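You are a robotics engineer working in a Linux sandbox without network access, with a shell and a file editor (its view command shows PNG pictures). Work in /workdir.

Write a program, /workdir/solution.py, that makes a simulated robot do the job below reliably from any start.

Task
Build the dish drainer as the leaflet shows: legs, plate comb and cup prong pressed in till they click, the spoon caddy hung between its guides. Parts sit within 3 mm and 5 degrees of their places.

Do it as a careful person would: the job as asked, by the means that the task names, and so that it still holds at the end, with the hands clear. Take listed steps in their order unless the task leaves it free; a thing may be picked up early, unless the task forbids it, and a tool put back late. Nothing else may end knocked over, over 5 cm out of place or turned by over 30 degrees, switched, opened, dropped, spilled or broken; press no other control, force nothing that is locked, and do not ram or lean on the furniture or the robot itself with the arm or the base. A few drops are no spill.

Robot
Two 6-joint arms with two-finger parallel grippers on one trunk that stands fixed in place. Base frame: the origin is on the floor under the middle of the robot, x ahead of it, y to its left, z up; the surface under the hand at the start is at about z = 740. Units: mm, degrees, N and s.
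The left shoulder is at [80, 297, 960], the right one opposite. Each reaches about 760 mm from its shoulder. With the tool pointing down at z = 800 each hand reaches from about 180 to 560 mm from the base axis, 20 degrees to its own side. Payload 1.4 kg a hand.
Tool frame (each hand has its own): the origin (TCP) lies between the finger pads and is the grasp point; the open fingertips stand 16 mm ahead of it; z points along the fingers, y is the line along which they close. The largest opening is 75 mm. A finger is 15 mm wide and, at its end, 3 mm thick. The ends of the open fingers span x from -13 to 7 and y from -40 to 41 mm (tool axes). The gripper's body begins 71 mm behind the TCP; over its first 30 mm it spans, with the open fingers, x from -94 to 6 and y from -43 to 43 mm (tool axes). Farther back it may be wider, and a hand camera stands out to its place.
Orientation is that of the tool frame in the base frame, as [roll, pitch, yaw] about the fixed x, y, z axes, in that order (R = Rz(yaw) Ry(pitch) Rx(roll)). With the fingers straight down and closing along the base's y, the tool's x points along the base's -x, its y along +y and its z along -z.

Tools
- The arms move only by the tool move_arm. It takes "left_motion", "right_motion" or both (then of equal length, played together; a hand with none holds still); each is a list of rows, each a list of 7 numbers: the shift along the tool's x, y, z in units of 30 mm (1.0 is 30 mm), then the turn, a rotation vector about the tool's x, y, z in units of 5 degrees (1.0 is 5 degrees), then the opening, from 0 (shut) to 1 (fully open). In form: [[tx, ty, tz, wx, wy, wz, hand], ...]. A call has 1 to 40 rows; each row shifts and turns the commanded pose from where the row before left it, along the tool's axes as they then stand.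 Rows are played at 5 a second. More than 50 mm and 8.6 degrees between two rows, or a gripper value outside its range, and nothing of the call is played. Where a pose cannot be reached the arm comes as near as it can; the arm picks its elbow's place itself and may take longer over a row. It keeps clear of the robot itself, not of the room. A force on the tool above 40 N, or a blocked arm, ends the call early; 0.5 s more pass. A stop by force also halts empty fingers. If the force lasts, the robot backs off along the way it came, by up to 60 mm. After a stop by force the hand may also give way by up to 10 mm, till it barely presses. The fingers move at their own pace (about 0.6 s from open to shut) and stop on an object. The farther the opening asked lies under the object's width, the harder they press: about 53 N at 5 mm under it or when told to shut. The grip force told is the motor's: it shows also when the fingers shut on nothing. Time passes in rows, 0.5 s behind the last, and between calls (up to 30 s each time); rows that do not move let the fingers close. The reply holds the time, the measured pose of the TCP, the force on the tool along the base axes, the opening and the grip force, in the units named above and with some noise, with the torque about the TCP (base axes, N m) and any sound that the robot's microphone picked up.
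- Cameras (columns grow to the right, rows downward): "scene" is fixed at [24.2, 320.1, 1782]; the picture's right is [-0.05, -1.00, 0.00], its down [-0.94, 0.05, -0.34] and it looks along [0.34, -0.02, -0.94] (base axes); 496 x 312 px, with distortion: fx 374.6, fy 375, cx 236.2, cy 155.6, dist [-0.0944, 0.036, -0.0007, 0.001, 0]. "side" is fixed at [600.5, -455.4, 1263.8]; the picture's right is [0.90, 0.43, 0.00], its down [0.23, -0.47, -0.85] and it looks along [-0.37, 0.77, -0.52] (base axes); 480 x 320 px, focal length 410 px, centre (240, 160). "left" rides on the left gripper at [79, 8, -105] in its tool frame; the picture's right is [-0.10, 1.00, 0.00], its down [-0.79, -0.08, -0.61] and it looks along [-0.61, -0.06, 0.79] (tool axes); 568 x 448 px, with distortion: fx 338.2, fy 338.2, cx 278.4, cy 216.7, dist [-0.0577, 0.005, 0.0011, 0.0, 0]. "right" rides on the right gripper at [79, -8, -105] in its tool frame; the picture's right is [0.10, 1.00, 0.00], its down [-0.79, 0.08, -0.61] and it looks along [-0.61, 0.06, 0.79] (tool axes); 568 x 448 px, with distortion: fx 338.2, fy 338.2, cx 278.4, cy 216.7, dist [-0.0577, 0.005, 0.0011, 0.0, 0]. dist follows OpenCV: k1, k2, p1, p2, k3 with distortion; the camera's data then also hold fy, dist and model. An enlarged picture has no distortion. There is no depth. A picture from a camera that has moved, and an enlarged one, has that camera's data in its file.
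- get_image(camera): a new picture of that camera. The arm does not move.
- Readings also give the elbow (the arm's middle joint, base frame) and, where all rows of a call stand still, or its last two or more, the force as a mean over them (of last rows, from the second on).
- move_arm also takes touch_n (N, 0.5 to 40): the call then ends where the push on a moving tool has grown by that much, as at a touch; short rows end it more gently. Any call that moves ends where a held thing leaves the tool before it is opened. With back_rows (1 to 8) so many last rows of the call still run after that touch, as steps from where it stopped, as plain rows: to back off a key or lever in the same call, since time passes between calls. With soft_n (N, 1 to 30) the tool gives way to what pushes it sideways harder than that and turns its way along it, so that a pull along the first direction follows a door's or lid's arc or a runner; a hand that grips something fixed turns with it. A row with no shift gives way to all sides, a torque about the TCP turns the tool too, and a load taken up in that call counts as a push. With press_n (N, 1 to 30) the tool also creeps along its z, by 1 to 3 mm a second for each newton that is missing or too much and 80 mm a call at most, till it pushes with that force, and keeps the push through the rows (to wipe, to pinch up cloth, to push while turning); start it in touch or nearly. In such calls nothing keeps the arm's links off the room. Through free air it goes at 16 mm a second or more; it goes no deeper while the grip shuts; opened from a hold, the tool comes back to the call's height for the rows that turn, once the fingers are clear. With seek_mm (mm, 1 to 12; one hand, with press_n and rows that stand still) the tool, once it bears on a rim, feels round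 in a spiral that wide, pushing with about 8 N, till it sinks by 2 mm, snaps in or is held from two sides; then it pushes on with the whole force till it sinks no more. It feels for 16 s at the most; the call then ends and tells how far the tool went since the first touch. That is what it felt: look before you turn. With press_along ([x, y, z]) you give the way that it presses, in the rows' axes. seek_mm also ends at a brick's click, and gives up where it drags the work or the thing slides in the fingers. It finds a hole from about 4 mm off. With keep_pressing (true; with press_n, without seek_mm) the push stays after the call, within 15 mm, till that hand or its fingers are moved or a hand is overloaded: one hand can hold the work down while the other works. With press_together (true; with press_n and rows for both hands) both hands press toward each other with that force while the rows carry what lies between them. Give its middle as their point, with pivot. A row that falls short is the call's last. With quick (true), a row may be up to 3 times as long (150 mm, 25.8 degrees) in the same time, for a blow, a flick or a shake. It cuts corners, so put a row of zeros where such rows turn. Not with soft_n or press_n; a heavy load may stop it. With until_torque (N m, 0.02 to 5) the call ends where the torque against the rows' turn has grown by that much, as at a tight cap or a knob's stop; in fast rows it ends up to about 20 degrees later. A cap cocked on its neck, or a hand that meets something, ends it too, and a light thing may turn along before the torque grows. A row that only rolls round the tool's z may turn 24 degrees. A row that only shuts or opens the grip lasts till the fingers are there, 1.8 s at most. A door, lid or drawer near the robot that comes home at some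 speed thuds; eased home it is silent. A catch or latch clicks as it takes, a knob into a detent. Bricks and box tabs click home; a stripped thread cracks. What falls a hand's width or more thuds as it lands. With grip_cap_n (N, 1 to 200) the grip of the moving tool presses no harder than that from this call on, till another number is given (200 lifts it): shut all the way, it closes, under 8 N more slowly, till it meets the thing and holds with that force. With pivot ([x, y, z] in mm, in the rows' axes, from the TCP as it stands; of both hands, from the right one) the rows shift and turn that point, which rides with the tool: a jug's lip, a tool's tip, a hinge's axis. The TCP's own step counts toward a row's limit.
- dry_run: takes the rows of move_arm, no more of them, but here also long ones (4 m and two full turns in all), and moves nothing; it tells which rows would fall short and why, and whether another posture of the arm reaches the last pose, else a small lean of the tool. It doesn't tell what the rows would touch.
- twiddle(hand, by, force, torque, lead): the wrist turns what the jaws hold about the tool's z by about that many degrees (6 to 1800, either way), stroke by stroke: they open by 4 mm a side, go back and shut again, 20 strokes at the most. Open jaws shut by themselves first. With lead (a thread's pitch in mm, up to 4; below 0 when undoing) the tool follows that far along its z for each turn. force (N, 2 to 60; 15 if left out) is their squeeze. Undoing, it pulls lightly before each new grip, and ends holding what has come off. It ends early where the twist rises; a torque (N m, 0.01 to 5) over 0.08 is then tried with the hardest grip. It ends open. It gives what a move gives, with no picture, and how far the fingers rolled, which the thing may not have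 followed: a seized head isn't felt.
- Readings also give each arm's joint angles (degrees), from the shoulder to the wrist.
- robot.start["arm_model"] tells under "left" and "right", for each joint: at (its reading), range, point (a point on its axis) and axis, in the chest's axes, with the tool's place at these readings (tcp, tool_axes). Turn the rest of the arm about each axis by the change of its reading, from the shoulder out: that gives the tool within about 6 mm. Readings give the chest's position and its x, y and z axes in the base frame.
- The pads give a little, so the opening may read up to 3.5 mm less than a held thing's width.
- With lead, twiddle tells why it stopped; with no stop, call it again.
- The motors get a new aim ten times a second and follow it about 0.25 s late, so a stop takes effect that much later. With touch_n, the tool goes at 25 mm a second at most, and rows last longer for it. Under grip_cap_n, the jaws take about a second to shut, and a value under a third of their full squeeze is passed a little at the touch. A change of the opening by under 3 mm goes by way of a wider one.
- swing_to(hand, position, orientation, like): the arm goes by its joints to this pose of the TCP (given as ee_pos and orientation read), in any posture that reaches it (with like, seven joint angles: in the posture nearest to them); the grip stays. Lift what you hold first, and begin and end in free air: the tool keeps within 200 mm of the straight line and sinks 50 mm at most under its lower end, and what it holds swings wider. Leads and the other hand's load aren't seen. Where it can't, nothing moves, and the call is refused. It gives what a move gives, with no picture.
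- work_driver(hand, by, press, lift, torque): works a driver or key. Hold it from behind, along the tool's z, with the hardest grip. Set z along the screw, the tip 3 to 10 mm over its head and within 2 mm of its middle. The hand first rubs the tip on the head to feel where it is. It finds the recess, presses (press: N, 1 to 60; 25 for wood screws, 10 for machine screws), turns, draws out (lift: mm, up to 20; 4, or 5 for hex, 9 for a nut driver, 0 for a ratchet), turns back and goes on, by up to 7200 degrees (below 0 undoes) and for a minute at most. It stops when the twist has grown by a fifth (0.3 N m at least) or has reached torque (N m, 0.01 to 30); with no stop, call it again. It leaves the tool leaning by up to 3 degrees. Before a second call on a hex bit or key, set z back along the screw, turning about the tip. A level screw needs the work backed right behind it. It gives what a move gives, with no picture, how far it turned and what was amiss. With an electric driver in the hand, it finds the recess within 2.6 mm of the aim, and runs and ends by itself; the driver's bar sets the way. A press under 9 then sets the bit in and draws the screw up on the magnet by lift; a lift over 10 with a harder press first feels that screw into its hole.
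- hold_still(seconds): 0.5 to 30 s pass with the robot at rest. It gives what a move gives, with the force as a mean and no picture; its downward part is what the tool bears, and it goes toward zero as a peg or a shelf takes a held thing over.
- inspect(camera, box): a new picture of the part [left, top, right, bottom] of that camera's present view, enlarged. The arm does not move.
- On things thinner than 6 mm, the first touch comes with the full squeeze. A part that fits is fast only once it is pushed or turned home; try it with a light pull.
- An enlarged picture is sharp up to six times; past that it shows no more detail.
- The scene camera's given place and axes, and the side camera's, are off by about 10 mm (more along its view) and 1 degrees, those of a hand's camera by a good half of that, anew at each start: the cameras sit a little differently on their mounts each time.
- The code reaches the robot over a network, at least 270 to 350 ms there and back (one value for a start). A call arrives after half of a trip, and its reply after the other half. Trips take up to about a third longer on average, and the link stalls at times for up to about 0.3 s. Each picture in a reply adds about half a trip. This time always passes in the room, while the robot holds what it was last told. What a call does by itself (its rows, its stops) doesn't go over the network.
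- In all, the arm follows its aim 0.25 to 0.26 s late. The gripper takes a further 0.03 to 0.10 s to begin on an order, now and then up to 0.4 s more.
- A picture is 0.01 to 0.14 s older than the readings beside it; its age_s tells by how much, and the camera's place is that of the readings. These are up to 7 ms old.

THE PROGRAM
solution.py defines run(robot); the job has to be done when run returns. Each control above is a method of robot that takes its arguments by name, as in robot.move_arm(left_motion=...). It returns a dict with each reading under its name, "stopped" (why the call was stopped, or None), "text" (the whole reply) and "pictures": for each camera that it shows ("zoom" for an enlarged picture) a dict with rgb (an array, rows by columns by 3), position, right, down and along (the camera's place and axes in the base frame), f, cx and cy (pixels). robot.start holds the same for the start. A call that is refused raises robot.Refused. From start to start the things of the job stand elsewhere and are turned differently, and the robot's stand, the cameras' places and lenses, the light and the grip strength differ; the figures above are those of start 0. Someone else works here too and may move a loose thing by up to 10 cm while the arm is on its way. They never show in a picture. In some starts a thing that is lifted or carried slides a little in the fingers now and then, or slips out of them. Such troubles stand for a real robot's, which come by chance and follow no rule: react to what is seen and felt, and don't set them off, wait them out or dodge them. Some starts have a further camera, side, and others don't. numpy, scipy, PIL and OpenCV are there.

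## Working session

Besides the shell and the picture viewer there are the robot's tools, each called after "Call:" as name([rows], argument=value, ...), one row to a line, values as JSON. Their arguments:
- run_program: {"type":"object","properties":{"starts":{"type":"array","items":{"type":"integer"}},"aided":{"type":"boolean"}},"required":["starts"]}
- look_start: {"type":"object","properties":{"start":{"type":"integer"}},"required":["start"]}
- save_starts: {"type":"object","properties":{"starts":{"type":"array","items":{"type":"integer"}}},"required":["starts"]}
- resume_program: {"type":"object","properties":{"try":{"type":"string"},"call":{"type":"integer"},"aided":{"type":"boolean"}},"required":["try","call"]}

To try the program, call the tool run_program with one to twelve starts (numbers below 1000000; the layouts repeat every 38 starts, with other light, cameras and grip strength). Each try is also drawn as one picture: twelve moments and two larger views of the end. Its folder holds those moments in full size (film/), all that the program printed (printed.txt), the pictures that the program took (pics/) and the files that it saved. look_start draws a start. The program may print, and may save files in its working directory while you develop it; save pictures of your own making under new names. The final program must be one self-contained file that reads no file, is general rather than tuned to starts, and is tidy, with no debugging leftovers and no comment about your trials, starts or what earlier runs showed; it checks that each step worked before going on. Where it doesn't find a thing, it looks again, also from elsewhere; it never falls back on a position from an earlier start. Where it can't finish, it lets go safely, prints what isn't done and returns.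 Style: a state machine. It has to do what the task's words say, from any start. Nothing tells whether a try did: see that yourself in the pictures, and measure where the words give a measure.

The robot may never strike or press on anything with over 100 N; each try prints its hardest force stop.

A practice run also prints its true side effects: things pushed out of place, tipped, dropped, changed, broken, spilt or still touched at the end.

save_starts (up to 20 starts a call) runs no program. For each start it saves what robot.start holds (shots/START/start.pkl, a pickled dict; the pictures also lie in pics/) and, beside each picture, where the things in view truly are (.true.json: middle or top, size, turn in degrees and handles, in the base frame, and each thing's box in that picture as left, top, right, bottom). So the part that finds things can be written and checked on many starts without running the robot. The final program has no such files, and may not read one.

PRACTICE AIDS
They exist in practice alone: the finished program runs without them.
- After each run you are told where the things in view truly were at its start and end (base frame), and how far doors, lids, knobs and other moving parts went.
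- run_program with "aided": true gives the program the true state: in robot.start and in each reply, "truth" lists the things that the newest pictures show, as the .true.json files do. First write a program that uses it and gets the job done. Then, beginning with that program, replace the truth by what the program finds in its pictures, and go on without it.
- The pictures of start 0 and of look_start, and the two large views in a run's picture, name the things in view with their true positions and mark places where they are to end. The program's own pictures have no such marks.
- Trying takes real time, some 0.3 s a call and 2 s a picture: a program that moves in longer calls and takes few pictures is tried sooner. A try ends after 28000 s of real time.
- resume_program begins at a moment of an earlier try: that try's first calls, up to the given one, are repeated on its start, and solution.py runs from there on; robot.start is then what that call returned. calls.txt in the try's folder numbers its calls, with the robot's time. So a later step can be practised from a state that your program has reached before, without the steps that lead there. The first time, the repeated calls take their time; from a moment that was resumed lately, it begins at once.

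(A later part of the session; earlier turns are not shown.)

```bash
cd /workdir; cat src/a_geometry.py src/b_shapes.py
```

```text
"""Builds the dish drainer: legs into the pan, basket onto the legs, then plate comb, cup prong and spoon caddy.

Things are found by colour and located by fitting their edges in the pictures. One Kalman filter holds their poses
together with the errors of the arms and cameras. The state machine at the end of the file does the job.
Units: mm, degrees, N. A pose is a 4x4 matrix; a "move" is a shift and a rotation vector, six numbers.
"""
import itertools
from collections import Counter, namedtuple
from functools import lru_cache

import cv2
import numpy as np
from scipy.linalg import block_diag
from scipy.optimize import linear_sum_assignment
from scipy.spatial import ConvexHull
from scipy.spatial.transform import Rotation

TABLE = 740.0


# ---------------------------------------------------------------------------------------------------------- poses

def rot(axis, degrees):
    """A turn about a coordinate axis (0, 1 or 2)."""
    c, s = np.cos(np.radians(degrees)), np.sin(np.radians(degrees))
    i, j = (axis + 1) % 3, (axis + 2) % 3
    pose = np.eye(4)
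    pose[i, i], pose[i, j], pose[j, i], pose[j, j] = c, -s, s, c
    return pose


def shift(x=0.0, y=0.0, z=0.0):
    pose = np.eye(4)
    pose[:3, 3] = x, y, z
    return pose


def inv(pose):
    back = np.eye(4)
    back[:3, :3] = pose[:3, :3].T
    back[:3, 3] = -pose[:3, :3].T @ pose[:3, 3]
    return back


def apply(pose, points):
    return np.asarray(points, float) @ pose[:3, :3].T + pose[:3, 3]


def to_move(pose):
    return np.r_[pose[:3, 3], Rotation.from_matrix(pose[:3, :3]).as_rotvec(degrees=True)]


def from_move(move):
    pose = shift(*move[:3])
    pose[:3, :3] = Rotation.from_rotvec(move[3:], degrees=True).as_matrix()
    return pose


def adjoint(pose):
    """Turns a small move given in the pose's own frame into the same move in its parent's frame."""
    turn = pose[:3, :3]
    x, y, z = np.radians(pose[:3, 3])
    out = np.zeros((6, 6))
    out[:3, :3] = out[3:, 3:] = turn
    out[:3, 3:] = np.array([[0, -z, y], [z, 0, -x], [-y, x, 0]]) @ turn
    return out


def norm(vectors):
    return np.linalg.norm(vectors, axis=-1)


def tilt_of(pose):
    return np.degrees(np.arccos(np.clip(pose[2, 2], -1, 1)))


def pointing_down(x, y, z, heading=0.0, lean=0.0):
    """A tool pose whose camera faces the heading; the fingertips lean out that way."""
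    return shift(x, y, z) @ rot(2, heading) @ rot(1, 180 - lean)


# ----------------------------------------------------------------------------------------------------- kinematics

SIDE = {'left': 1, 'right': -1}
JOINT_AXES = (2, 1, 1, 1, 2, 0)
JOINT_LOW = np.array([-148.0, -88, 2, -88, -88, -118])
JOINT_HIGH = np.array([148.0, 118, 175, 88, 88, 118])
LINK_STEPS = ((0, 0, 0), (20, 0, 0), (0, 0, 264), (245, 0, 60), (74, 0, 0), (0, 0, 0))
LINK_MASSES = ((1.4, (0, 0, 132)), (1.0, (125, 0, 55)), (0.45, (65, 0, 55)), (0.4, (0, 0, 0)), (0.7, (75, 0, 0)))
TOOL_IN_WRIST = shift(166.3, 0, -44) @ rot(1, 90)


def arm_base(hand):
    return np.array([60.0, 300 * SIDE[hand], 960])


def link_frames(hand, joints):
    """The frames of the six links, then the tool's."""
    frames = [shift(*arm_base(hand))]
    for step, axis, angle in zip(LINK_STEPS, JOINT_AXES, joints - np.array([0, 0, 90, 0, 0, 0])):
        frames.append(frames[-1] @ shift(*step) @ rot(axis, angle))
    return frames[1:] + [frames[-1] @ TOOL_IN_WRIST]


def tool_pose(hand, joints):
    return link_frames(hand, joints)[-1]


def solve_joints(hand, poses):
    """Joint angles for one tool pose or an array of them; NaN where the arm is too short."""
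    wrist = poses @ inv(TOOL_IN_WRIST)
    x, y, z = np.moveaxis(wrist[..., :3, 3] - arm_base(hand), -1, 0)
    yaw = np.arctan2(y, x)
    c, s = np.cos(yaw)[..., None], np.sin(yaw)[..., None]
    outward, sideways = c * wrist[..., 0, :3] + s * wrist[..., 1, :3], c * wrist[..., 1, :3] - s * wrist[..., 0, :3]
    pitch = np.arctan2(-wrist[..., 2, 0], outward[..., 0])
    reach, rise = np.hypot(x, y) - 20 - 74 * np.cos(pitch), z + 74 * np.sin(pitch)
    upper, lower = 264.0, np.hypot(245, 60)
    cos_fold = (reach ** 2 + rise ** 2 - upper ** 2 - lower ** 2) / (2 * upper * lower)
    fold = np.arccos(np.where(abs(cos_fold) <= 1, cos_fold, np.nan))
    shoulder = np.arctan2(reach, rise) - np.arctan2(lower * np.sin(fold), upper + lower * cos_fold)
    elbow = fold + np.arctan2(60, 245)
    return np.degrees(np.stack([yaw, shoulder, elbow, pitch - shoulder - elbow + np.pi / 2,
                                np.arcsin(np.clip(sideways[..., 0], -1, 1)),
                                np.arctan2(-sideways[..., 2], sideways[..., 1])], -1))


def joint_torques(frames, point, force):
    """The torques (N m) of a force at a point about the joints of the given links."""
    axes = np.array([frame[:3, axis] for frame, axis in zip(frames, JOINT_AXES)])
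    levers = point - np.array(frames)[:len(axes), :3, 3]
    return np.pad((axes * np.cross(levers, force)).sum(1) / 1000, (0, 6 - len(axes)))


def weight_torques(hand, joints):
    frames = link_frames(hand, joints)
    return sum(joint_torques(frames[:link + 1], apply(frames[link], centre), (0, 0, -9.81 * mass))
               for link, (mass, centre) in enumerate(LINK_MASSES, 1))
# --------------------------------------------------------------------------------------------------------- shapes

class Solid:
    """A convex piece, given by its corner points, with an optional convex hole."""

    def __init__(self, points, hole=None):
        hull = ConvexHull(points)
        self.hole = hole
        self.corners = hull.points[hull.vertices]
        self.planes = np.unique(hull.equations.round(4), axis=0)
        self.edges = []
        for i, (triangle, others) in enumerate(zip(hull.simplices, hull.neighbors)):
            for k, j in enumerate(others):
                n1, n2 = hull.equations[[i, j], :3]
                if i < j and n1 @ n2 < 0.9999:
                    self.edges.append((*hull.points[np.delete(triangle, k)], n1, n2))

    def outside_by(self, points):
        out = (self.planes[:, :3] @ points.T + self.planes[:, 3:]).max(0)
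        return out if self.hole is None else np.maximum(out, -self.hole.outside_by(points))

    def crossing(self, points, eye, shrink):
        """Where the sight lines from the points to the eye enter and leave, as shares of their length."""
        planes = (self.planes + (0, 0, 0, shrink)).astype(np.float32)
        at_eye = planes[:, :3] @ eye + planes[:, 3]
        at_points = planes[:, :3] @ points.T + planes[:, 3:]
        facing = at_eye > 0
        ahead, behind = np.maximum(at_points[~facing], 0), np.minimum(at_points[facing], 0)
        return ((ahead / (ahead - at_eye[~facing, None] + 1e-6)).max(0, initial=0),
                (behind / (behind - at_eye[facing, None])).min(0, initial=1))

    def hides(self, points, eye, shrink):
        enter, leave = self.crossing(points, eye, shrink)
        hit = enter < leave
        if self.hole is not None and hit.any():
            hole_enter, hole_leave = self.hole.crossing(points[hit], eye, -abs(shrink))
            hit[hit] = (enter[hit] < hole_enter) | (leave[hit] > hole_leave)
        return hit


def box(x0, x1, y0, y1, z0, z1, hole=None):
    return Solid(list(itertools.product((x0, x1), (y0, y1), (z0, z1))), hole)


def lathe(profile, x=0.0, y=0.0, hole=None, sides=24):
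    """A round piece from (radius, height) pairs."""
    angles = np.arange(sides) * 2 * np.pi / sides
    return Solid([(x + r * np.cos(a), y + r * np.sin(a), z) for r, z in profile for a in angles], hole)


def tube(outer, inner, z0, z1, x, y):
    return lathe([(outer, z0), (outer, z1)], x, y, lathe([(inner, z0), (inner, z1)], x, y))


def rounded(half_x, half_y, radius, z0, z1, hole=None):
    return Solid([(sx * (half_x - radius + radius * np.cos(a)), sy * (half_y - radius + radius * np.sin(a)), z)
                  for sx in (-1, 1) for sy in (-1, 1) for a in np.linspace(0, np.pi / 2, 5) for z in (z0, z1)], hole)


class Body:
    """A union of solids."""

    def __init__(self, solids):
        self.solids = solids
        self.corners = np.vstack([solid.corners for solid in solids])
        self.low, self.high = self.corners.min(0), self.corners.max(0)
        self.centre = (self.low + self.high) / 2
        self.bounds = box(*np.c_[self.low, self.high].ravel())

    def outside_by(self, points):
        return np.min([solid.outside_by(points) for solid in self.solids], axis=0)

    def hides(self, points, eye, shrink=0.15):
        points, eye = points.astype(np.float32), eye.astype(np.float32)
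        hidden = self.bounds.hides(points, eye, shrink)
        free = np.flatnonzero(hidden)
        for solid in self.solids if len(free) else ():
            free = free[~solid.hides(points[free], eye, shrink)]
        hidden[free] = False
        return hidden


class Shape(Body):
    """A body with points along the edges that a camera can see."""

    def __init__(self, solids, step, outline_only=False):
        super().__init__(solids)
        rows = []
        for solid in solids:
            for sign, piece in ((1, solid), (-1, solid.hole)):
                for a, b, n1, n2 in (piece.edges if piece else ()):
                    length = norm(b - a)
                    count = max(1, round(length / step))
                    rest = (*(b - a) / length, *sign * n1, *sign * n2, length / count)
                    rows += [(*a + (b - a) * (k + 0.5) / count, *rest) for k in range(count)]
        points, along, n1, n2, length = np.split(np.array(rows), (3, 6, 9, 12), axis=1)
        filled = sum(self.outside_by(points + 0.3 * (np.cos(a) * n1 + np.sin(a) * np.cross(along, n1))) < 0
                     for a in (np.arange(24) + 0.5) * np.pi / 12)
        sharp = (n1 * n2).sum(1) < 0.8
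        keep = (filled > 0) & (filled < 24) & ~(sharp & (filled == 12))
        self.points, self.along, self.n1, self.n2 = points[keep], along[keep], n1[keep], n2[keep]
        self.sharp, self.length, self.hollow = sharp[keep] & (not outline_only), length[keep, 0], filled[keep] > 14
        self.cloud = self.points[np.unique(self.points // 5, axis=0, return_index=True)[1]]

    def seen_edges(self, eye, index):
        to_eye = eye - self.points[index]
        outline = ((to_eye * self.n1[index]).sum(1) > 0) != ((to_eye * self.n2[index]).sum(1) > 0)
        index = index[self.sharp[index] | outline]
        return index[~self.hides(self.points[index], eye)]
```

```bash
cd /workdir; cat src/c_vision.py src/d_parts.py
```

```text
# ------------------------------------------------------------------------------------------------------- pictures

class View:
    """One picture with its lens data."""

    def __init__(self, picture):
        self.rgb = np.ascontiguousarray(picture['rgb'])
        self.size = np.array(self.rgb.shape[1::-1])
        self.f = np.array([picture['f'], picture.get('fy', picture['f'])])
        self.centre = np.array([picture['cx'], picture['cy']]) - 0.5
        self.dist = np.array(picture.get('dist', np.zeros(5)), float)
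        told = np.eye(4)
        told[:3] = np.transpose([picture[key] for key in ('right', 'down', 'along', 'position')])
        self.told = from_move(to_move(told))
        self.smooth = cv2.GaussianBlur(self.rgb.astype(np.float32), (0, 0), 0.8)
        self.grain = float(np.median(norm(self.smooth[::3, 2:] - self.smooth[::3, :-2]))) / 2 + 0.2
        self.maps = {}

    def project(self, points):
        xy = points[..., :2] / np.maximum(points[..., 2:], 1.0)
        r2 = np.minimum((xy * xy).sum(-1, keepdims=True), 1.6)
        k1, k2, p1, p2, k3 = self.dist
        xy = xy * (1 + r2 * (k1 + r2 * (k2 + r2 * k3)) + 2 * (xy @ (p2, p1))[..., None]) + r2 * (p2, p1)
        return xy * self.f + self.centre

    def shows(self, points):
        pixels = self.project(points)
        return ((pixels > 3) & (pixels < self.size - 4)).all(-1) & (points[..., 2] > 30)

    def sample(self, pixels):
        flat = pixels.reshape(len(pixels), -1, 2).astype(np.float32)
        colours = cv2.remap(self.smooth, flat, None, cv2.INTER_LINEAR, borderMode=cv2.BORDER_REPLICATE)
        return colours.reshape(pixels.shape[:-1] + (3,))

    def edges_across(self, pixels, normals, reach):
        """Offsets and strengths (0 to 1) of the picture's edges along each normal."""
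        steps = np.arange(-reach - 2, reach + 3)
        tangents = normals[:, ::-1] * (1, -1)
        colour = self.sample(pixels[:, None, None] + steps[:, None, None] * normals[:, None, None]
                             + np.array([-1.5, 0, 1.5])[:, None] * tangents[:, None, None])
        mean = (colour[:, :, 0] + colour[:, :, 1] + colour[:, :, 2]) / 3
        across = norm(mean[:, 2:] - mean[:, :-2]) / 2
        lengthwise = norm(colour[:, 2:-2, 2] - colour[:, 2:-2, 0]) / 3
        left, mid, right = across[:, :-2], across[:, 1:-1], across[:, 2:]
        peak = (mid > left) & (mid >= right) & (lengthwise < 0.45 * mid + 0.5 * self.grain)
        offsets = steps[2:-2] + peak * (right - left) / (2 * abs(2 * mid - left - right) + 1e-6)
        over = np.maximum(mid - 1.5 * self.grain, 0)
        return offsets, peak * over / (over + 2 * self.grain + 1)

    def edge_maps(self, shrink):
        """For eight directions, how near an edge of that direction is, in a reduced picture."""
        if shrink not in self.maps:
            small = cv2.resize(self.smooth, None, fx=1 / shrink, fy=1 / shrink, interpolation=cv2.INTER_AREA)
            gx, gy = (cv2.Sobel(small, cv2.CV_32F, *order) / 8 for order in ((1, 0), (0, 1)))
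            xx, yy, xy = (gx * gx).sum(2), (gy * gy).sum(2), (gx * gy).sum(2)
            size, angle = np.maximum(np.sqrt(xx + yy) - 1.5 * self.grain, 0), 0.5 * np.arctan2(2 * xy, xx - yy)
            size = size / (0.6 * cv2.dilate(size, np.ones((5, 5))) + 0.4 * size + 2 * self.grain + 1)
            maps = [cv2.GaussianBlur(size * np.cos(angle - k * np.pi / 8) ** 16, (0, 0), 0.8) for k in range(8)]
            self.maps[shrink] = np.array([one - 0.5 * cv2.blur(one, (15, 15)) for one in maps])
        return self.maps[shrink]


def peaks(values, count, apart):
    """The highest local maxima of a map, as (value, [column, row])."""
    rows, columns = np.nonzero(values >= cv2.dilate(values, np.ones((2 * apart + 1, 2 * apart + 1))))
    order = np.argsort(-values[rows, columns])[:count]
    return [(values[rows[i], columns[i]], np.array([columns[i], rows[i]])) for i in order]


class Match:
    """The visible edges of a shape, laid over a picture. Poses are in the camera's frame; blockers are
    (body, pose, margin)."""

    def __init__(self, view, shape, pose, blockers):
        index = shape.seen_edges(inv(pose)[:3, 3], np.flatnonzero(view.shows(apply(pose, shape.points))))
        for body, body_pose, margin in blockers:
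            back = inv(body_pose)
            index = index[~body.hides(apply(back @ pose, shape.points[index]), back[:3, 3], -margin)]
        self.view, self.points = view, shape.points[index]
        self.pixels = view.project(apply(pose, self.points))
        tangents = 10 * (view.project(apply(pose, self.points + 0.1 * shape.along[index])) - self.pixels)
        scale = norm(tangents) + 1e-9
        self.normals = tangents[:, ::-1] * (1, -1) / scale[:, None]
        self.weight = np.minimum(scale * shape.length[index] / 4, 1) * np.where(shape.hollow[index], 0.2, 1)
        self.amount = self.weight.sum()
        self.offsets = self.strength = None

    def flow(self, pose, directions):
        """How far each point goes along a direction in the picture for a small move of the thing."""
        points = apply(pose, self.points)
        slope = directions * self.view.f / points[:, 2:]
        slope = np.c_[slope, -(slope * points[:, :2]).sum(1) / points[:, 2]] @ pose[:3, :3]
        return np.c_[slope, np.radians(np.cross(self.points, slope))]

    def slide(self, radius, shrink, count):
        """Slides the edges over the picture; gives the best (score, shift in pixels)."""
        maps = self.view.edge_maps(shrink)
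        pick = np.searchsorted(np.cumsum(self.weight), np.linspace(0, self.amount, 200, endpoint=False))
        bins = np.rint(np.arctan2(self.normals[pick, 1], self.normals[pick, 0]) * 8 / np.pi).astype(int) % 8
        r = int(radius / shrink) + 1
        padded = np.pad(maps, ((0, 0), (r, r + 1), (r, r + 1)))
        sums = np.zeros((2 * r + 1, 2 * r + 1), np.float32)
        for k, (u, v) in zip(bins, ((self.pixels[pick] + 0.5) / shrink).astype(int)):
            sums += padded[k, v:v + 2 * r + 1, u:u + 2 * r + 1]
        return [(value / len(pick), (place - r) * shrink) for value, place in peaks(sums, count, 2)]

    def find_edges(self, reach):
        self.offsets, self.strength = self.view.edges_across(self.pixels, self.normals, reach)

    def residuals(self, pose, blur):
        """For each point, the gap to the edge that suits it best, and how much that edge counts."""
        moved = ((self.view.project(apply(pose, self.points)) - self.pixels) * self.normals).sum(1)
        gaps = self.offsets - moved[:, None]
        liking = self.strength * np.exp(-0.5 * np.minimum((gaps / blur) ** 2, 50))
        pick = np.arange(len(gaps)), liking.argmax(1)
        return gaps[pick], liking[pick] * self.weight


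Fit = namedtuple('Fit', 'score pose information amount')
LEAST_EDGE = 12     # less edge than this, in steps of four pixels, tells nothing


def refine(view, shape, guess, cov, blockers, start, blur):
    """Pulls the shape's edges onto the picture's, from coarse to fine, held back by the guess's covariance."""
    pose, stiffness = start, np.linalg.inv(cov)
    for blur in [b for b in (8, 4) if b < 2 * blur] + [2, 1]:
        match = Match(view, shape, pose, blockers)
        if match.amount < LEAST_EDGE / 2:
            return Fit(0.0, pose, np.zeros((6, 6)), 0.0)
        match.find_edges(2 * blur + 2)
        pixels_per_mm = view.f[0] / np.median(apply(pose, match.points)[:, 2])
        trust = min(1.0, 120 / match.amount) / ((0.35 * blur) ** 2 + (0.12 * pixels_per_mm) ** 2)
        for _ in range(5):
            gaps, liking = match.residuals(pose, blur)
            flow = match.flow(pose, match.normals)
            weighted = flow.T * liking * trust
            pull = weighted @ gaps + stiffness @ to_move(inv(pose) @ guess)
            pose = pose @ from_move(np.linalg.solve(weighted @ flow + stiffness, pull))
    score = match.residuals(pose, max(1.0, 0.4 * pixels_per_mm))[1].sum() / (match.amount + 1)
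    return Fit(score, pose, weighted @ flow, match.amount)


def fit_shape(view, shape, guess, cov, blockers):
    """The best fit within what the covariance allows; None if the thing is out of sight."""
    match = Match(view, shape, guess, blockers)
    if match.amount < LEAST_EDGE:
        return None
    flow = np.stack([match.flow(guess, direction) for direction in np.eye(2)], 1)
    mean = np.average(flow, 0, match.weight)
    together = mean @ cov @ mean.T
    spread = np.sqrt(np.linalg.eigvalsh(together)[1])
    warp = np.sqrt(np.average((((flow - mean) @ cov) * (flow - mean)).sum((1, 2)), 0, match.weight))
    starts = [guess]
    if spread > 3:
        found = match.slide(min(3.5 * spread, 200), int(np.clip(warp / 2 + 1, 2, 4)), 3)
        gain = cov @ mean.T @ np.linalg.inv(together + np.eye(2))
        starts = [guess @ from_move(gain @ way) for value, way in found if value >= min(0.8 * found[0][0], found[0][0])]
    return max((refine(view, shape, guess, cov, blockers, start, warp + 1) for start in starts), key=lambda f: f.score)
# ---------------------------------------------------------------------------------------------- the kit, the hands
# A part's frame is at the middle of its foot, z up.

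QUADRANTS = ((1, 1), (-1, 1), (-1, -1), (1, -1))
POSTS = [(115 * a, 70 * b) for a, b in QUADRANTS]
SOCKETS = [shift(x, y, 8) for x, y in POSTS]                            # a leg's places on the pan
HOLDERS = [shift(30 * a - 50, 30 * b - 50, 6) for a, b in QUADRANTS]    # a leg's places on the tray
BASKET_SEAT = shift(z=72)                                               # on the pan
BASKET_PLACES = {'comb': shift(-50, 0, 5), 'prong': shift(75, 0, 5), 'caddy': shift(60, -115.5, -14.5)}


def pan_shape():
    return Shape([rounded(142.5, 97.5, 15.5, 0, 18, rounded(139.8, 94.8, 13.5, 4, 18))]
                 + [tube(12.1, 6.3, 4, 22, x, y) for x, y in POSTS], 4)


def tray_shape():
    return Shape([rounded(135, 135, 17, 0, 10.6, rounded(132.4, 132.4, 15, 4, 10.6))]
                 + [lathe([(10.2, 4), (10.2, 20)], *holder[:2, 3]) for holder in HOLDERS], 5)


def basket_shape():
    solids = [box(-135, 135, -90, 90, *z, box(-131.5, 131.5, -86.5, 86.5, *z)) for z in ((45.8, 58), (0, 10.2))]
    solids.append(box(-131.5, 131.5, -26, 26, 0, 4.8))
    for k in (-1, 1):
        solids += [box(x - 5.6, x + 5.6, k * 90, k * 86.5, 10.2, 45.8) for x in np.linspace(-128.6, 128.6, 14)]
        solids += [box(k * 135, k * 131.5, y - 5.6, y + 5.6, 10.2, 45.8) for y in np.linspace(-80, 80, 9)]
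    solids += [box(x - 5.3, x + 5.3, -86.5, 86.5, 0, 4.5) for x in range(-95, 96, 19)]
    solids += [tube(17, 5.6, 0, 12, x, y) for x, y in POSTS]
    solids += [lathe([(4, 4.8), (4, 11.5), (2.9, 14)], x, sides=12) for x in (-83, -17, 75)]
    solids += [box(x - 2.7, x + 2.7, -90, -86.5, 58, 64) for x in (36, 84)]
    return Shape(solids, 7)


def leg_shape():
    return Shape([lathe(profile, sides=40) for profile in (
        [(9.55, 14), (9.55, 64)], [(5, 64), (5, 74.3), (3.1, 77)], [(5, 0), (6, 2), (6, 14)])], 2.5)


def comb_shape():
    fin = [(19.9, 4.6)] + [(7.9 + 12 * np.cos(a), 43 + 12 * np.sin(a)) for a in np.linspace(0, np.pi / 2, 6)]
    return Shape([box(0, k * 60, -22, 22, 0, 4.6, lathe([(4.5, 0), (4.5, 4.6)], k * 33)) for k in (-1, 1)]
                 + [Solid([(x + a * 1.9, b * y, z) for y, z in fin for a, b in QUADRANTS])
                    for x in range(-44, 45, 22)], 3)


def prong_shape():
    return Shape([lathe(profile, sides=40) for profile in (
        [(16, 0), (16, 11)], [(9.5, 11), (9.3, 45), (7, 82), (4, 87)])], 2.5)


def caddy_shape():
    return Shape([rounded(27.6, 24.8, 6.4, 0, 75, rounded(25.1, 22.3, 4.6, 3, 75)),
                  box(-20, 20, 23, 33, 72.5, 75), box(-20, 20, 30, 33, 54.4, 72.5)], 3)


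def leaflet_shape():
    return Shape([Solid([(x, y, z) for x in (-210, 210) for y, z in ((-96, 0), (-94, 0), (94, 265), (96, 265))])], 8)


Grasp = namedtuple('Grasp', 'pose width opening cost')   # the tool's pose in the part's frame
LEANS = (0, 10, 18, 25, 30, 35, 40, 45, 50)


def grasps_at(x, y, z, headings, width, opening, cost=0.0):
    return [Grasp(pointing_down(x, y, z, heading, lean), width, opening, cost + ((lean - 12) / 20) ** 2)
            for heading in headings for lean in LEANS]


def basket_grasps():
    """Pinches of the top rail; the nearer to the basket's middle, the less it tips."""
    places = [(x, k * 88.2, 0) for x in (0, -30, 30, -60, 60, -90) for k in (-1, 1) if (x, k) != (30, -1)]
    places += [(k * 133.2, y, 90) for y in (0, -40, 40) for k in (-1, 1)]
    return [grasp for x, y, heading in places for grasp in
            grasps_at(x, y, 49, (heading, heading + 180), 3.5, 30, abs(y if heading else x) / 25 + heading / 45)]


def caddy_grasps():
    grasps = grasps_at(0, -4, 65, (90, -90), 55, 75)
    for heading in (90, -90):
        grasps += sum((grasps_at(k * 26.4, -heading / 20, 67, (heading,), 2.5, 22, 1) for k in (-1, 1)), [])
    return grasps + grasps_at(-5, -23.5, 67, (0,), 2.5, 22, 0.7) + grasps_at(5, -23.5, 67, (180,), 2.5, 22, 0.7)


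# turns: those that leave the part the same. rests: the ways it can stand or lie, upright first.
Kind = namedtuple('Kind', 'name shape colour turns rests grasps')


@lru_cache(None)
def kind(name):
    build, colour, symmetry, lying, grasps = {
        'pan': (pan_shape, 'grey', 2, [], []),
        'tray': (tray_shape, 'yellow', 1, [], []),
        'leaflet': (leaflet_shape, 'white', 1, [], []),
        'basket': (basket_shape, 'white', 1, [], basket_grasps()),
        'leg': (leg_shape, 'white', 24, [rot(0, 90)], grasps_at(0, 0, 46, (0,), 19, 42)),
        'prong': (prong_shape, 'teal', 24, [rot(0, 97)],
                  grasps_at(0, 0, 38, (0,), 19, 46) + grasps_at(0, 0, 54, (0,), 19, 46, 1)),
        'comb': (comb_shape, 'teal', 2, [rot(0, 93), rot(0, 180)],
                 grasps_at(0, 0, 44, (90,), 4, 20) + grasps_at(0, 0, 36, (0,), 40, 64, 0.7)),
        'caddy': (caddy_shape, 'teal', 1, [rot(0, 90), rot(0, -82), rot(1, 90), rot(1, -90)], caddy_grasps()),
    }[name]
    turns = np.array([rot(2, 360 * k / symmetry) for k in range(symmetry)])
    return Kind(name, build(), colour, turns, [np.eye(4)] + lying, grasps)


# Sections through a finger, from its tip: z, front x, back x, inner y, outer y.
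FINGER = ((15.0, 4.4, -2.9, 0.1, 1.9), (14.8, 6.85, -6.4, 0.1, 2.1), (-9.8, 7.2, -26.4, 0.45, 6.2),
          (-18.7, 7.8, -34.5, 1.2, 8.3), (-36.7, 7.9, -49.3, 2, 16))
FINGER_ROOM = ((16, 7, -7, 0, 3), (-20, 8, -36, 0, 10), (-38, 8, -58, 0, 20), (-57, 8, -94, 0, 33))


def finger_solids(sections, width):
    return [Solid([(x, k * (width / 2 + y), z) for z, *spans in pair for x in spans[:2] for y in spans[2:]])
            for k in (-1, 1) for pair in zip(sections, sections[1:])]


@lru_cache(None)
def gripper_body(width, with_camera=True):
    """All that rides on the wrist: the fingers, their racks, the motor, and the camera on its rod."""
    rack = max(width / 2 + 33, 80 - width / 2)
    solids = finger_solids(FINGER_ROOM, width) + [box(-94, 6, -rack, rack, -72, -57), box(-94, 6, -43, 43, -100, -71),
                                                  lathe([(34, -100), (34, -200)], -44, sides=8)]
    return Body(solids + with_camera * [box(-10, 80, -12, 12, -140, -105), box(74, 102, -22, 22, -134, -102)])
```

```bash
cd /workdir; cat src/e_belief.py src/f_arm.py
```

```text
# ---------------------------------------------------------------------------------------------- what is known where

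class Belief:
    """A Kalman filter over the errors of all frames."""

    def __init__(self):
        self.frames, self.cov = [], np.zeros((0, 0))

    def add(self, frame, sigmas):
        self.frames.append(frame)
        self.cov = block_diag(self.cov, np.diag(np.square(sigmas)))
        return slice(len(self.cov) - len(sigmas), len(self.cov))

    def sensitivity(self, frame, seen_from):
        """How the errors move one frame against another, in the first one's axes."""
        slope = np.zeros((6, len(self.cov)))
        for sign, link in ((1, frame), (-1, seen_from)):
            while link is not None:
                slope[:, link.slot] += sign * link.twists()
                link = link.parent
        return adjoint(inv(frame.pose())) @ slope

    def learn(self, slope, cov, move, information):
        """Takes in a fit that went by this move from a guess with this covariance."""
        shared = self.cov @ slope.T
        errors = shared @ np.linalg.solve(cov, move)
        self.cov -= shared @ np.linalg.solve(np.eye(len(cov)) + information @ cov, information) @ shared.T
        self.cov = (self.cov + self.cov.T) / 2
        for frame in self.frames:
            frame.correct(errors[frame.slot])

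    def restate(self, slot, slope, fresh):
        """Makes some errors a linear function of all, plus fresh uncertainty."""
        shared = slope @ self.cov
        own = shared @ slope.T + fresh
        self.cov[slot], self.cov[:, slot] = shared, shared.T
        self.cov[slot, slot] = own


class Frame:
    """An uncertain pose that rides on a parent frame (None: the room)."""

    def __init__(self, belief, parent, local, sigmas):
        self.belief, self.parent, self.local = belief, parent, local
        self.slot = belief.add(self, sigmas)

    def pose(self):
        return self.local if self.parent is None else self.parent.pose() @ self.local

    def twists(self):
        return adjoint(self.pose())

    def correct(self, move):
        self.local = self.local @ from_move(move)


class Camera(Frame):
    def __init__(self, belief, name, picture, arm=None):
        view = View(picture)
        self.name, self.lens = name, view
        if arm is None:
            super().__init__(belief, None, view.told, (8, 8, 15, 0.8, 0.8, 0.8))
        else:
            super().__init__(belief, arm, inv(arm.read_pose) @ view.told, (4, 4, 10, 0.4, 0.4, 0.4))


class Thing(Frame):
    def __init__(self, belief, name):
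        super().__init__(belief, None, np.eye(4), np.zeros(6))
        self.name, self.kind, self.shape = name, kind(name), kind(name).shape
        self.found = self.fitted = False

    def centre(self):
        return apply(self.pose(), self.shape.centre)

    def spread(self, sideways, up, tilt, turn):
        """A covariance in the thing's own axes, from uncertainties about its centre in the room's."""
        slope = adjoint(inv(self.pose()) @ shift(*self.centre())) * (sideways, sideways, up, tilt, tilt, turn)
        if len(self.kind.turns) > 2:
            slope[5] = 0
        return slope @ slope.T

    def loosen(self, *sigmas):
        self.belief.cov[self.slot, self.slot] += self.spread(*sigmas)

    def put(self, parent, local, *sigmas):
        """Forgets where the thing was."""
        self.parent, self.local, self.found = parent, local, True
        self.belief.restate(self.slot, np.zeros((6, len(self.belief.cov))), self.spread(*sigmas))

    def ride_on(self, parent, *sigmas):
        """Hands the thing to another parent, where it is."""
        self.belief.restate(self.slot, self.belief.sensitivity(self, parent), self.spread(*sigmas))
        self.parent, self.local = parent, self.pose() if parent is None else inv(parent.pose()) @ self.pose()
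# ----------------------------------------------------------------------------------------------------------- arms

class Setback(Exception):
    """A step didn't go as it should; the job looks again and goes on."""


class Arm(Frame):
    """One arm. As a frame it is the true tool, which differs from the readings by a shift of the base and, in each
    joint, an offset, sag under weight, backlash and a rest that changes with the posture."""

    STIFFNESS = np.array([1.2, 1.15, 1.4, 0.19, 0.19, 0.19])    # N m a degree
    FRICTION = np.array([0.2, 0.65, 0.5, 0.2, 0.27, 0.33])      # degrees that a moving joint trails its command
    SHAKE = np.outer([0.9, -0.8, 0.7, -0.6, 0.5, -0.4, 0.3, -0.2, 0], [0.55, 1.5, -1.3, 0.6, -0.7, 0.8])
    WOBBLE = np.array([0.1, 0.07, 0.07, 0.15, 0.15, 0.15])

    def __init__(self, belief, robot, hand):
        super().__init__(belief, None, None, np.r_[12, 12, 12, 0.7, 0.7, 0.7, 3, 2, 2, 0, 0.04, 0.06, 0.3, 0.3, 0,
                                                   0.07, 0.03, 0.03, 0.07, 0.07, 0.07, self.WOBBLE])
        self.robot, self.hand = robot, hand
        self.errors = np.r_[np.zeros(9), 0, 0.05, 0.1, 0.6, 0.5, 0, -0.14, np.zeros(11)]
        self.trim = np.array([0.05, -0.15, -0.1, 0, 0, 0])
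        self.held, self.sounds, self.camera = None, '', None
        self.command = self.pose_in(robot.start)
        self.read(robot.start)
        self.opening = self.width

    def pose_in(self, reply):
        pose = shift(*reply[self.hand + '_ee_pos'])
        pose[:3, :3] = Rotation.from_euler('xyz', reply[self.hand + '_orientation'], degrees=True).as_matrix()
        return pose

    def read(self, reply):
        self.reply = reply
        self.read_pose = self.pose_in(reply)
        self.joints = solve_joints(self.hand, self.read_pose)
        if np.isnan(self.joints).any():
            angles, mirror = reply[self.hand + '_joint angles'], -SIDE[self.hand]
            self.joints = np.array([mirror * angles[0], angles[1], angles[3], angles[4],
                                    mirror * (90 - angles[5]), mirror * angles[6]])
        self.lag = np.nan_to_num(solve_joints(self.hand, self.command) - self.joints)
        self.width = reply[self.hand + '_grip_width']
        self.force = np.array(reply.get(self.hand + '_mean force') or reply[self.hand + '_contact_force'])
        self.causes = self.error_causes(self.joints, self.lag)
        self.correct(0)

    def error_causes(self, joints, lag=0):
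        rubbing = np.clip(lag, -self.FRICTION, self.FRICTION)
        load = weight_torques(self.hand, joints) - self.STIFFNESS * (lag - rubbing)
        return np.array([np.ones(6), load, rubbing / self.FRICTION, np.ones(6)])

    def joint_errors(self, causes):
        return (causes * self.errors[3:].reshape(4, 6)).sum(0)

    def correct(self, errors):
        self.errors = self.errors + errors
        self.links = shift(*self.errors[:3]) @ link_frames(self.hand, self.joints + self.joint_errors(self.causes))
        self.local = self.links[-1]

    def twists(self):
        joints = np.transpose([adjoint(link)[:, 3 + axis] for link, axis in zip(self.links, JOINT_AXES)])
        return np.hstack([np.eye(6, 3)] + [joints * cause for cause in self.causes])

    def joints_for(self, poses):
        """The readings at which the true tool has this pose; for an array of poses, nearly so."""
        true = solve_joints(self.hand, shift(*-self.errors[:3]) @ poses)
        near = true - self.joint_errors(self.error_causes(np.array([0, 70, 70, 20, 0, 0])))
        return near if true.ndim > 1 else true - self.joint_errors(self.error_causes(near))

    def take(self, reply):
        before = self.joints
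        self.read(reply)
        kept = 0.98 * np.exp(-norm(self.joints - before) / 40)
        slot = slice(self.slot.stop - 6, self.slot.stop)
        self.belief.restate(slot, kept * np.eye(len(self.belief.cov))[slot], np.diag((1 - kept ** 2) * self.WOBBLE ** 2))
        self.correct(np.r_[np.zeros(21), (kept - 1) * self.errors[-6:]])
        self.sounds += str(reply.get('heard') or '')

    def play(self, path):
        """Commands these joint angles, a row for each, or more where the step is too long for one."""
        rows, poses = [], [self.command]
        for joints in path:
            if np.isnan(joints).any():
                raise Setback(f'the {self.hand} arm is too short')
            start = poses[-1]
            move = to_move(inv(start) @ tool_pose(self.hand, np.clip(joints, JOINT_LOW, JOINT_HIGH)))
            count = int(max(norm(move[:3]) / 48, norm(move[3:]) / 8.3)) + 1
            for k in range(count):
                poses.append(start @ from_move(move * (k + 1) / count))
                step = to_move(inv(poses[-2]) @ poses[-1])
                rows.append([*(step[:3] / 30).tolist(), *(step[3:] / 5).tolist(), min(self.opening / 75, 1.0)])
        for first in range(0, len(rows), 40):
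            reply = self.robot.move_arm(**{self.hand + '_motion': rows[first:first + 40]})
            self.command = poses[min(first + 40, len(rows))]
            if reply['stopped']:
                self.command = self.pose_in(reply)
            self.take(reply)
            if reply['stopped']:
                raise Setback(reply['stopped'])

    def aim(self):
        """The joint angles that the arm is being told, without the trim."""
        return self.joints + self.lag - self.trim

    def travel(self, waypoints, pace=1.0):
        """Goes through these joint angles, easing in and out."""
        waypoints = np.array([self.aim(), *waypoints])
        if np.isnan(waypoints).any():
            raise Setback(f'the {self.hand} arm is too short')
        poses = [tool_pose(self.hand, joints) for joints in waypoints]
        moves = np.array([to_move(inv(a) @ b) for a, b in zip(poses, poses[1:])])
        rows = np.r_[0, np.cumsum(np.maximum(norm(moves[:, :3]) / 26, norm(moves[:, 3:]) / 5) + 1e-6)] / pace
        times = rows[-1] * np.sin(np.linspace(0, np.pi / 2, int(rows[-1]) + 3)[1:]) ** 2
        self.play(np.transpose([np.interp(times, rows, column) for column in waypoints.T]) + self.trim)

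    def line_to(self, pose, pace=0.5):
        """Moves the tool straight to the pose, leading each joint by what friction holds it back."""
        start = self.pose()
        move = to_move(inv(start) @ pose)
        path = np.array([self.joints_for(start @ from_move(move * share)) for share in np.linspace(0, 1, 7)[1:]])
        self.travel(path + np.clip((path - self.joints) / 0.4, -1, 1) * self.FRICTION, pace)

    def settle(self, pose):
        """Shakes the joints out of their friction at the pose, and trims away what is left."""
        joints = self.joints_for(pose)
        self.play(joints + self.trim + np.vstack([np.zeros(6), self.SHAKE]))
        self.trim = self.trim + 0.7 * np.clip(joints - self.joints, -2, 2)

    def set_opening(self, opening, rows=4):
        self.opening = opening
        self.play([self.aim() + self.trim] * rows)

    def bend_for(self, point, force):
        """How far the command must lie beyond the joints to push with this force at this point."""
        return joint_torques(self.links[:6], point, force) / self.STIFFNESS

    def swing(self, joints):
        """Goes to the joint angles by the robot's own way, which also makes its commanded pose known."""
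        self.command = tool_pose(self.hand, joints)
        angles = Rotation.from_matrix(self.command[:3, :3]).as_euler('xyz', degrees=True)
        self.take(self.robot.swing_to(hand=self.hand, position=self.command[:3, 3].tolist(), orientation=angles.tolist()))
```

```bash
cd /workdir; cat src/g_scene.py src/i_plan.py
```

```text
# -------------------------------------------------------------------------------------------------------- looking

class Scene:
    """The arms, cameras and things, and the looking that keeps them up to date."""

    FIT_NOISE = np.diag(np.square([0.15, 0.15, 0.25, 0.08, 0.08, 0.05]))
    SURE, SEEN = 0.55, 0.38     # scores of a fit

    def __init__(self, robot):
        self.robot, self.belief = robot, Belief()
        self.arms = [Arm(self.belief, robot, hand) for hand in SIDE]
        pictures = {name: robot.start['pictures'].get(name) or self.picture(name) for name in ('scene', *SIDE)}
        pictures.update(robot.start['pictures'])
        for arm in self.arms:
            arm.camera = Camera(self.belief, arm.hand, pictures[arm.hand], arm)
        self.fixed = [Camera(self.belief, name, pictures[name]) for name in ('scene', 'side') if name in pictures]
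        self.things = [Thing(self.belief, name) for name in
                       ('tray', 'pan', 'basket', 'leaflet', 'comb', 'caddy', 'prong', 'leg', 'leg', 'leg', 'leg')]
        self.tray, self.pan, self.basket, self.leaflet, self.comb, self.caddy, self.prong, *self.legs = self.things

    def picture(self, name):
        return self.robot.get_image(camera=name)['pictures'][name]

    def blockers(self, camera, thing):
        back = inv(camera.pose())
        return ([(gripper_body(round(arm.width), camera is not arm.camera), back @ arm.pose(), 0.5) for arm in self.arms]
                + [(other.shape, back @ other.pose(), -0.5) for other in self.things if other.found and other is not thing])

    def fit(self, camera, view, thing, slack=0):
        slope = self.belief.sensitivity(thing, camera)
        cov = slope @ self.belief.cov @ slope.T + self.FIT_NOISE + slack
        return fit_shape(view, thing.shape, inv(camera.pose()) @ thing.pose(), cov, self.blockers(camera, thing))

    def accept(self, camera, frame, fit):
        slope = self.belief.sensitivity(frame, camera)
        move = to_move(inv(frame.pose()) @ camera.pose() @ fit.pose)
        self.belief.learn(slope, slope @ self.belief.cov @ slope.T + self.FIT_NOISE, move, fit.information)

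    def observe(self, camera, view, thing):
        """True if the picture shows the thing about where it should be, False if not, None if it can't tell."""
        best, best_slack = self.fit(camera, view, thing), 0
        if best is None:
            return None
        loose = ((2, 2, 3, 3), (6, 6, 10, 6)) if isinstance(thing.parent, Arm) else ((3, 0.3, 0.2, 2), (12, 0.5, 0.3, 6))
        for sigmas in loose:
            if best.score < self.SURE:
                slack = thing.spread(*sigmas)
                fit = self.fit(camera, view, thing, slack)
                if fit.score > max(best.score + 0.08, self.SEEN + 10 / (fit.amount + 10)):
                    best, best_slack = fit, slack
        self.last = best, best_slack
        if best.score < self.SEEN + 3 / (best.amount + 10):
            return False
        self.belief.cov[thing.slot, thing.slot] += best_slack
        self.accept(camera, thing, best)
        return True

    def look(self, camera, things):
        view = View(self.picture(camera.name))
        return {thing: self.observe(camera, view, thing) for thing in things if thing.found}

    def see_fingers(self, arm, view):
        """Finds the fingers in a picture of the hand's own camera, which tells how that camera sits."""
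        fingers = Shape(finger_solids(FINGER, arm.width), 1.5, outline_only=True)
        slope = self.belief.sensitivity(arm, arm.camera)
        fit = fit_shape(view, fingers, inv(arm.camera.local), slope @ self.belief.cov @ slope.T + self.FIT_NOISE, ())
        self.last = fit, 0
        if fit is None or fit.score < self.SEEN:
            return False
        self.accept(arm.camera, arm, fit._replace(information=fit.information / 10))
        return True
# ------------------------------------------------------------------------------------------------------- planning

HOVER = 75.0    # how far over a grasp or a place the hand comes and goes

# One carry: the arm, its grasp on the part as it now stands, and where the part goes, on which support.
Carry = namedtuple('Carry', 'cost arm grasp support seat')


def strain(joints):
    """How awkward a posture is; infinite where the arm can't take it."""
    _, _, elbow, pitch, bend, roll = np.moveaxis(joints, -1, 0)
    possible = ((joints > JOINT_LOW + 3) & (joints < JOINT_HIGH - 3)).all(-1) & (elbow > 30)
    cost = (np.maximum(55 - elbow, 0) / 15) ** 2 + (np.maximum(pitch - 72, 0) / 10) ** 2 + (bend / 30) ** 2 + (roll / 80) ** 2
    return np.where(possible, cost, np.inf)


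def clearance(body, pose, cloud):
    """How far a body at this pose stays from the points and from the table."""
    points = apply(inv(pose), cloud)
    points = points[body.bounds.outside_by(points) < 40]
    return body.outside_by(points).min(initial=min(40, apply(pose, body.corners)[:, 2].min() - TABLE))


class GraspCosts:
    """For each arm, pose of a part and grasp, the cost of having the hand there. Until an entry is checked for
    collisions it is only a lower bound."""

    def __init__(self, arms, part, poses, grasps, cloud):
        self.part, self.poses, self.grasps, self.cloud = part, np.array(poses), grasps, cloud
        self.holds = part.kind.turns @ np.array([grasp.pose for grasp in grasps])[:, None]
        self.tools = self.poses[:, None, None] @ self.holds
        self.options = np.array([strain(arm.joints_for(self.tools))
                                 + 0.1 * strain(arm.joints_for(shift(z=HOVER) @ self.tools)) for arm in arms])
        self.options += np.array([grasp.cost for grasp in grasps])[:, None] / 2
        self.costs, self.checked = self.options.min(-1), set()

    def turn(self, entry):
        return self.options[entry].argmin()

    def holds_up(self, entry):
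        """Checks the best option of an entry (arm, pose, grasp); False if that was still to do."""
        option = (*entry, self.turn(entry))
        if option in self.checked:
            return True
        self.checked.add(option)
        cloud = np.vstack([self.cloud, apply(self.poses[entry[1]], self.part.shape.cloud)])
        gap = clearance(gripper_body(self.grasps[entry[2]].opening), self.tools[option[1:]], cloud)
        self.options[option] += (max(9 - gap, 0) / 3) ** 2 if gap > 1 else np.inf
        self.costs[entry] = self.options[entry].min()
        return False

    def grasp(self, entry):
        return self.grasps[entry[2]]._replace(pose=self.holds[entry[2], self.turn(entry)])


class Planner:
    def __init__(self, scene):
        self.scene = scene

    def cloud(self, without=None):
        return np.vstack([np.zeros((0, 3))] + [apply(thing.pose(), thing.shape.cloud) for thing in self.scene.things
                                               if thing.found and thing is not without])

    def costs(self, part, places, arms=None, grasps=None):
        poses = [seat if support is None else support.pose() @ seat for support, seat in places]
        return GraspCosts(arms or self.scene.arms, part, poses, grasps or part.kind.grasps, self.cloud(part))

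    def direct(self, part, places, surcharge=0):
        """The best single carry to one of the places (support, seat), or None."""
        here, there = self.costs(part, [(None, part.pose())]), self.costs(part, places)
        while True:
            total = here.costs + there.costs + np.reshape(surcharge, (-1, 1))
            arm, place, grasp = best = np.unravel_index(total.argmin(), total.shape)
            if np.isinf(total[best]):
                return None
            if here.holds_up((arm, 0, grasp)) and there.holds_up(best):
                return Carry(total[best], self.scene.arms[arm], here.grasp((arm, 0, grasp)), *places[place])

    def seat_for_held(self, arm, support, seat):
        """The seat, turned as suits the way the part sits in the hand; None if the hand can't bring it there."""
        part = arm.held
        there = self.costs(part, [(support, seat)], [arm], [Grasp(inv(part.local), 0, min(round(arm.width) + 16, 75), 0)])
        while np.isfinite(there.costs).all():
            if there.holds_up((0, 0, 0)):
                return seat @ part.kind.turns[there.turn((0, 0, 0))]
        return None

    def route(self, arm, goal):
        """Joint angles to pass on the way to the goal, so that the hand and its load keep clear of the things."""
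        cloud, start = self.cloud(arm.held), arm.joints
        bodies = [(gripper_body(round(max(arm.width, arm.opening))), np.eye(4))]
        if arm.held:
            bodies.append((Body([arm.held.shape.bounds]), arm.held.local))

        def gap_at(joints):
            tool = shift(*arm.errors[:3]) @ tool_pose(arm.hand, joints + arm.joint_errors(arm.causes))
            return min(clearance(body, tool @ local, cloud) for body, local in bodies)

        wanted, best = min(28, 0.8 * gap_at(start), 0.8 * gap_at(goal)), None
        for shoulder, elbow in ((0, 0), (5, 0), (10, 4), (16, 6), (20, 20), (28, 15), (35, 35)):
            lift = np.array([0, -shoulder, elbow, 0, 0, 0])
            corners = np.clip([start, start + lift, goal + lift, goal], JOINT_LOW + 1, JOINT_HIGH - 1)
            path = np.vstack([np.linspace(a, b, int(abs(b - a).max() / 3) + 2)[1:] for a, b in zip(corners, corners[1:])])
            gap = min(map(gap_at, path))
            if best is None or gap > best[0] + 1:
                best = gap, path
            if gap >= wanted:
                break
        return best[1]
```

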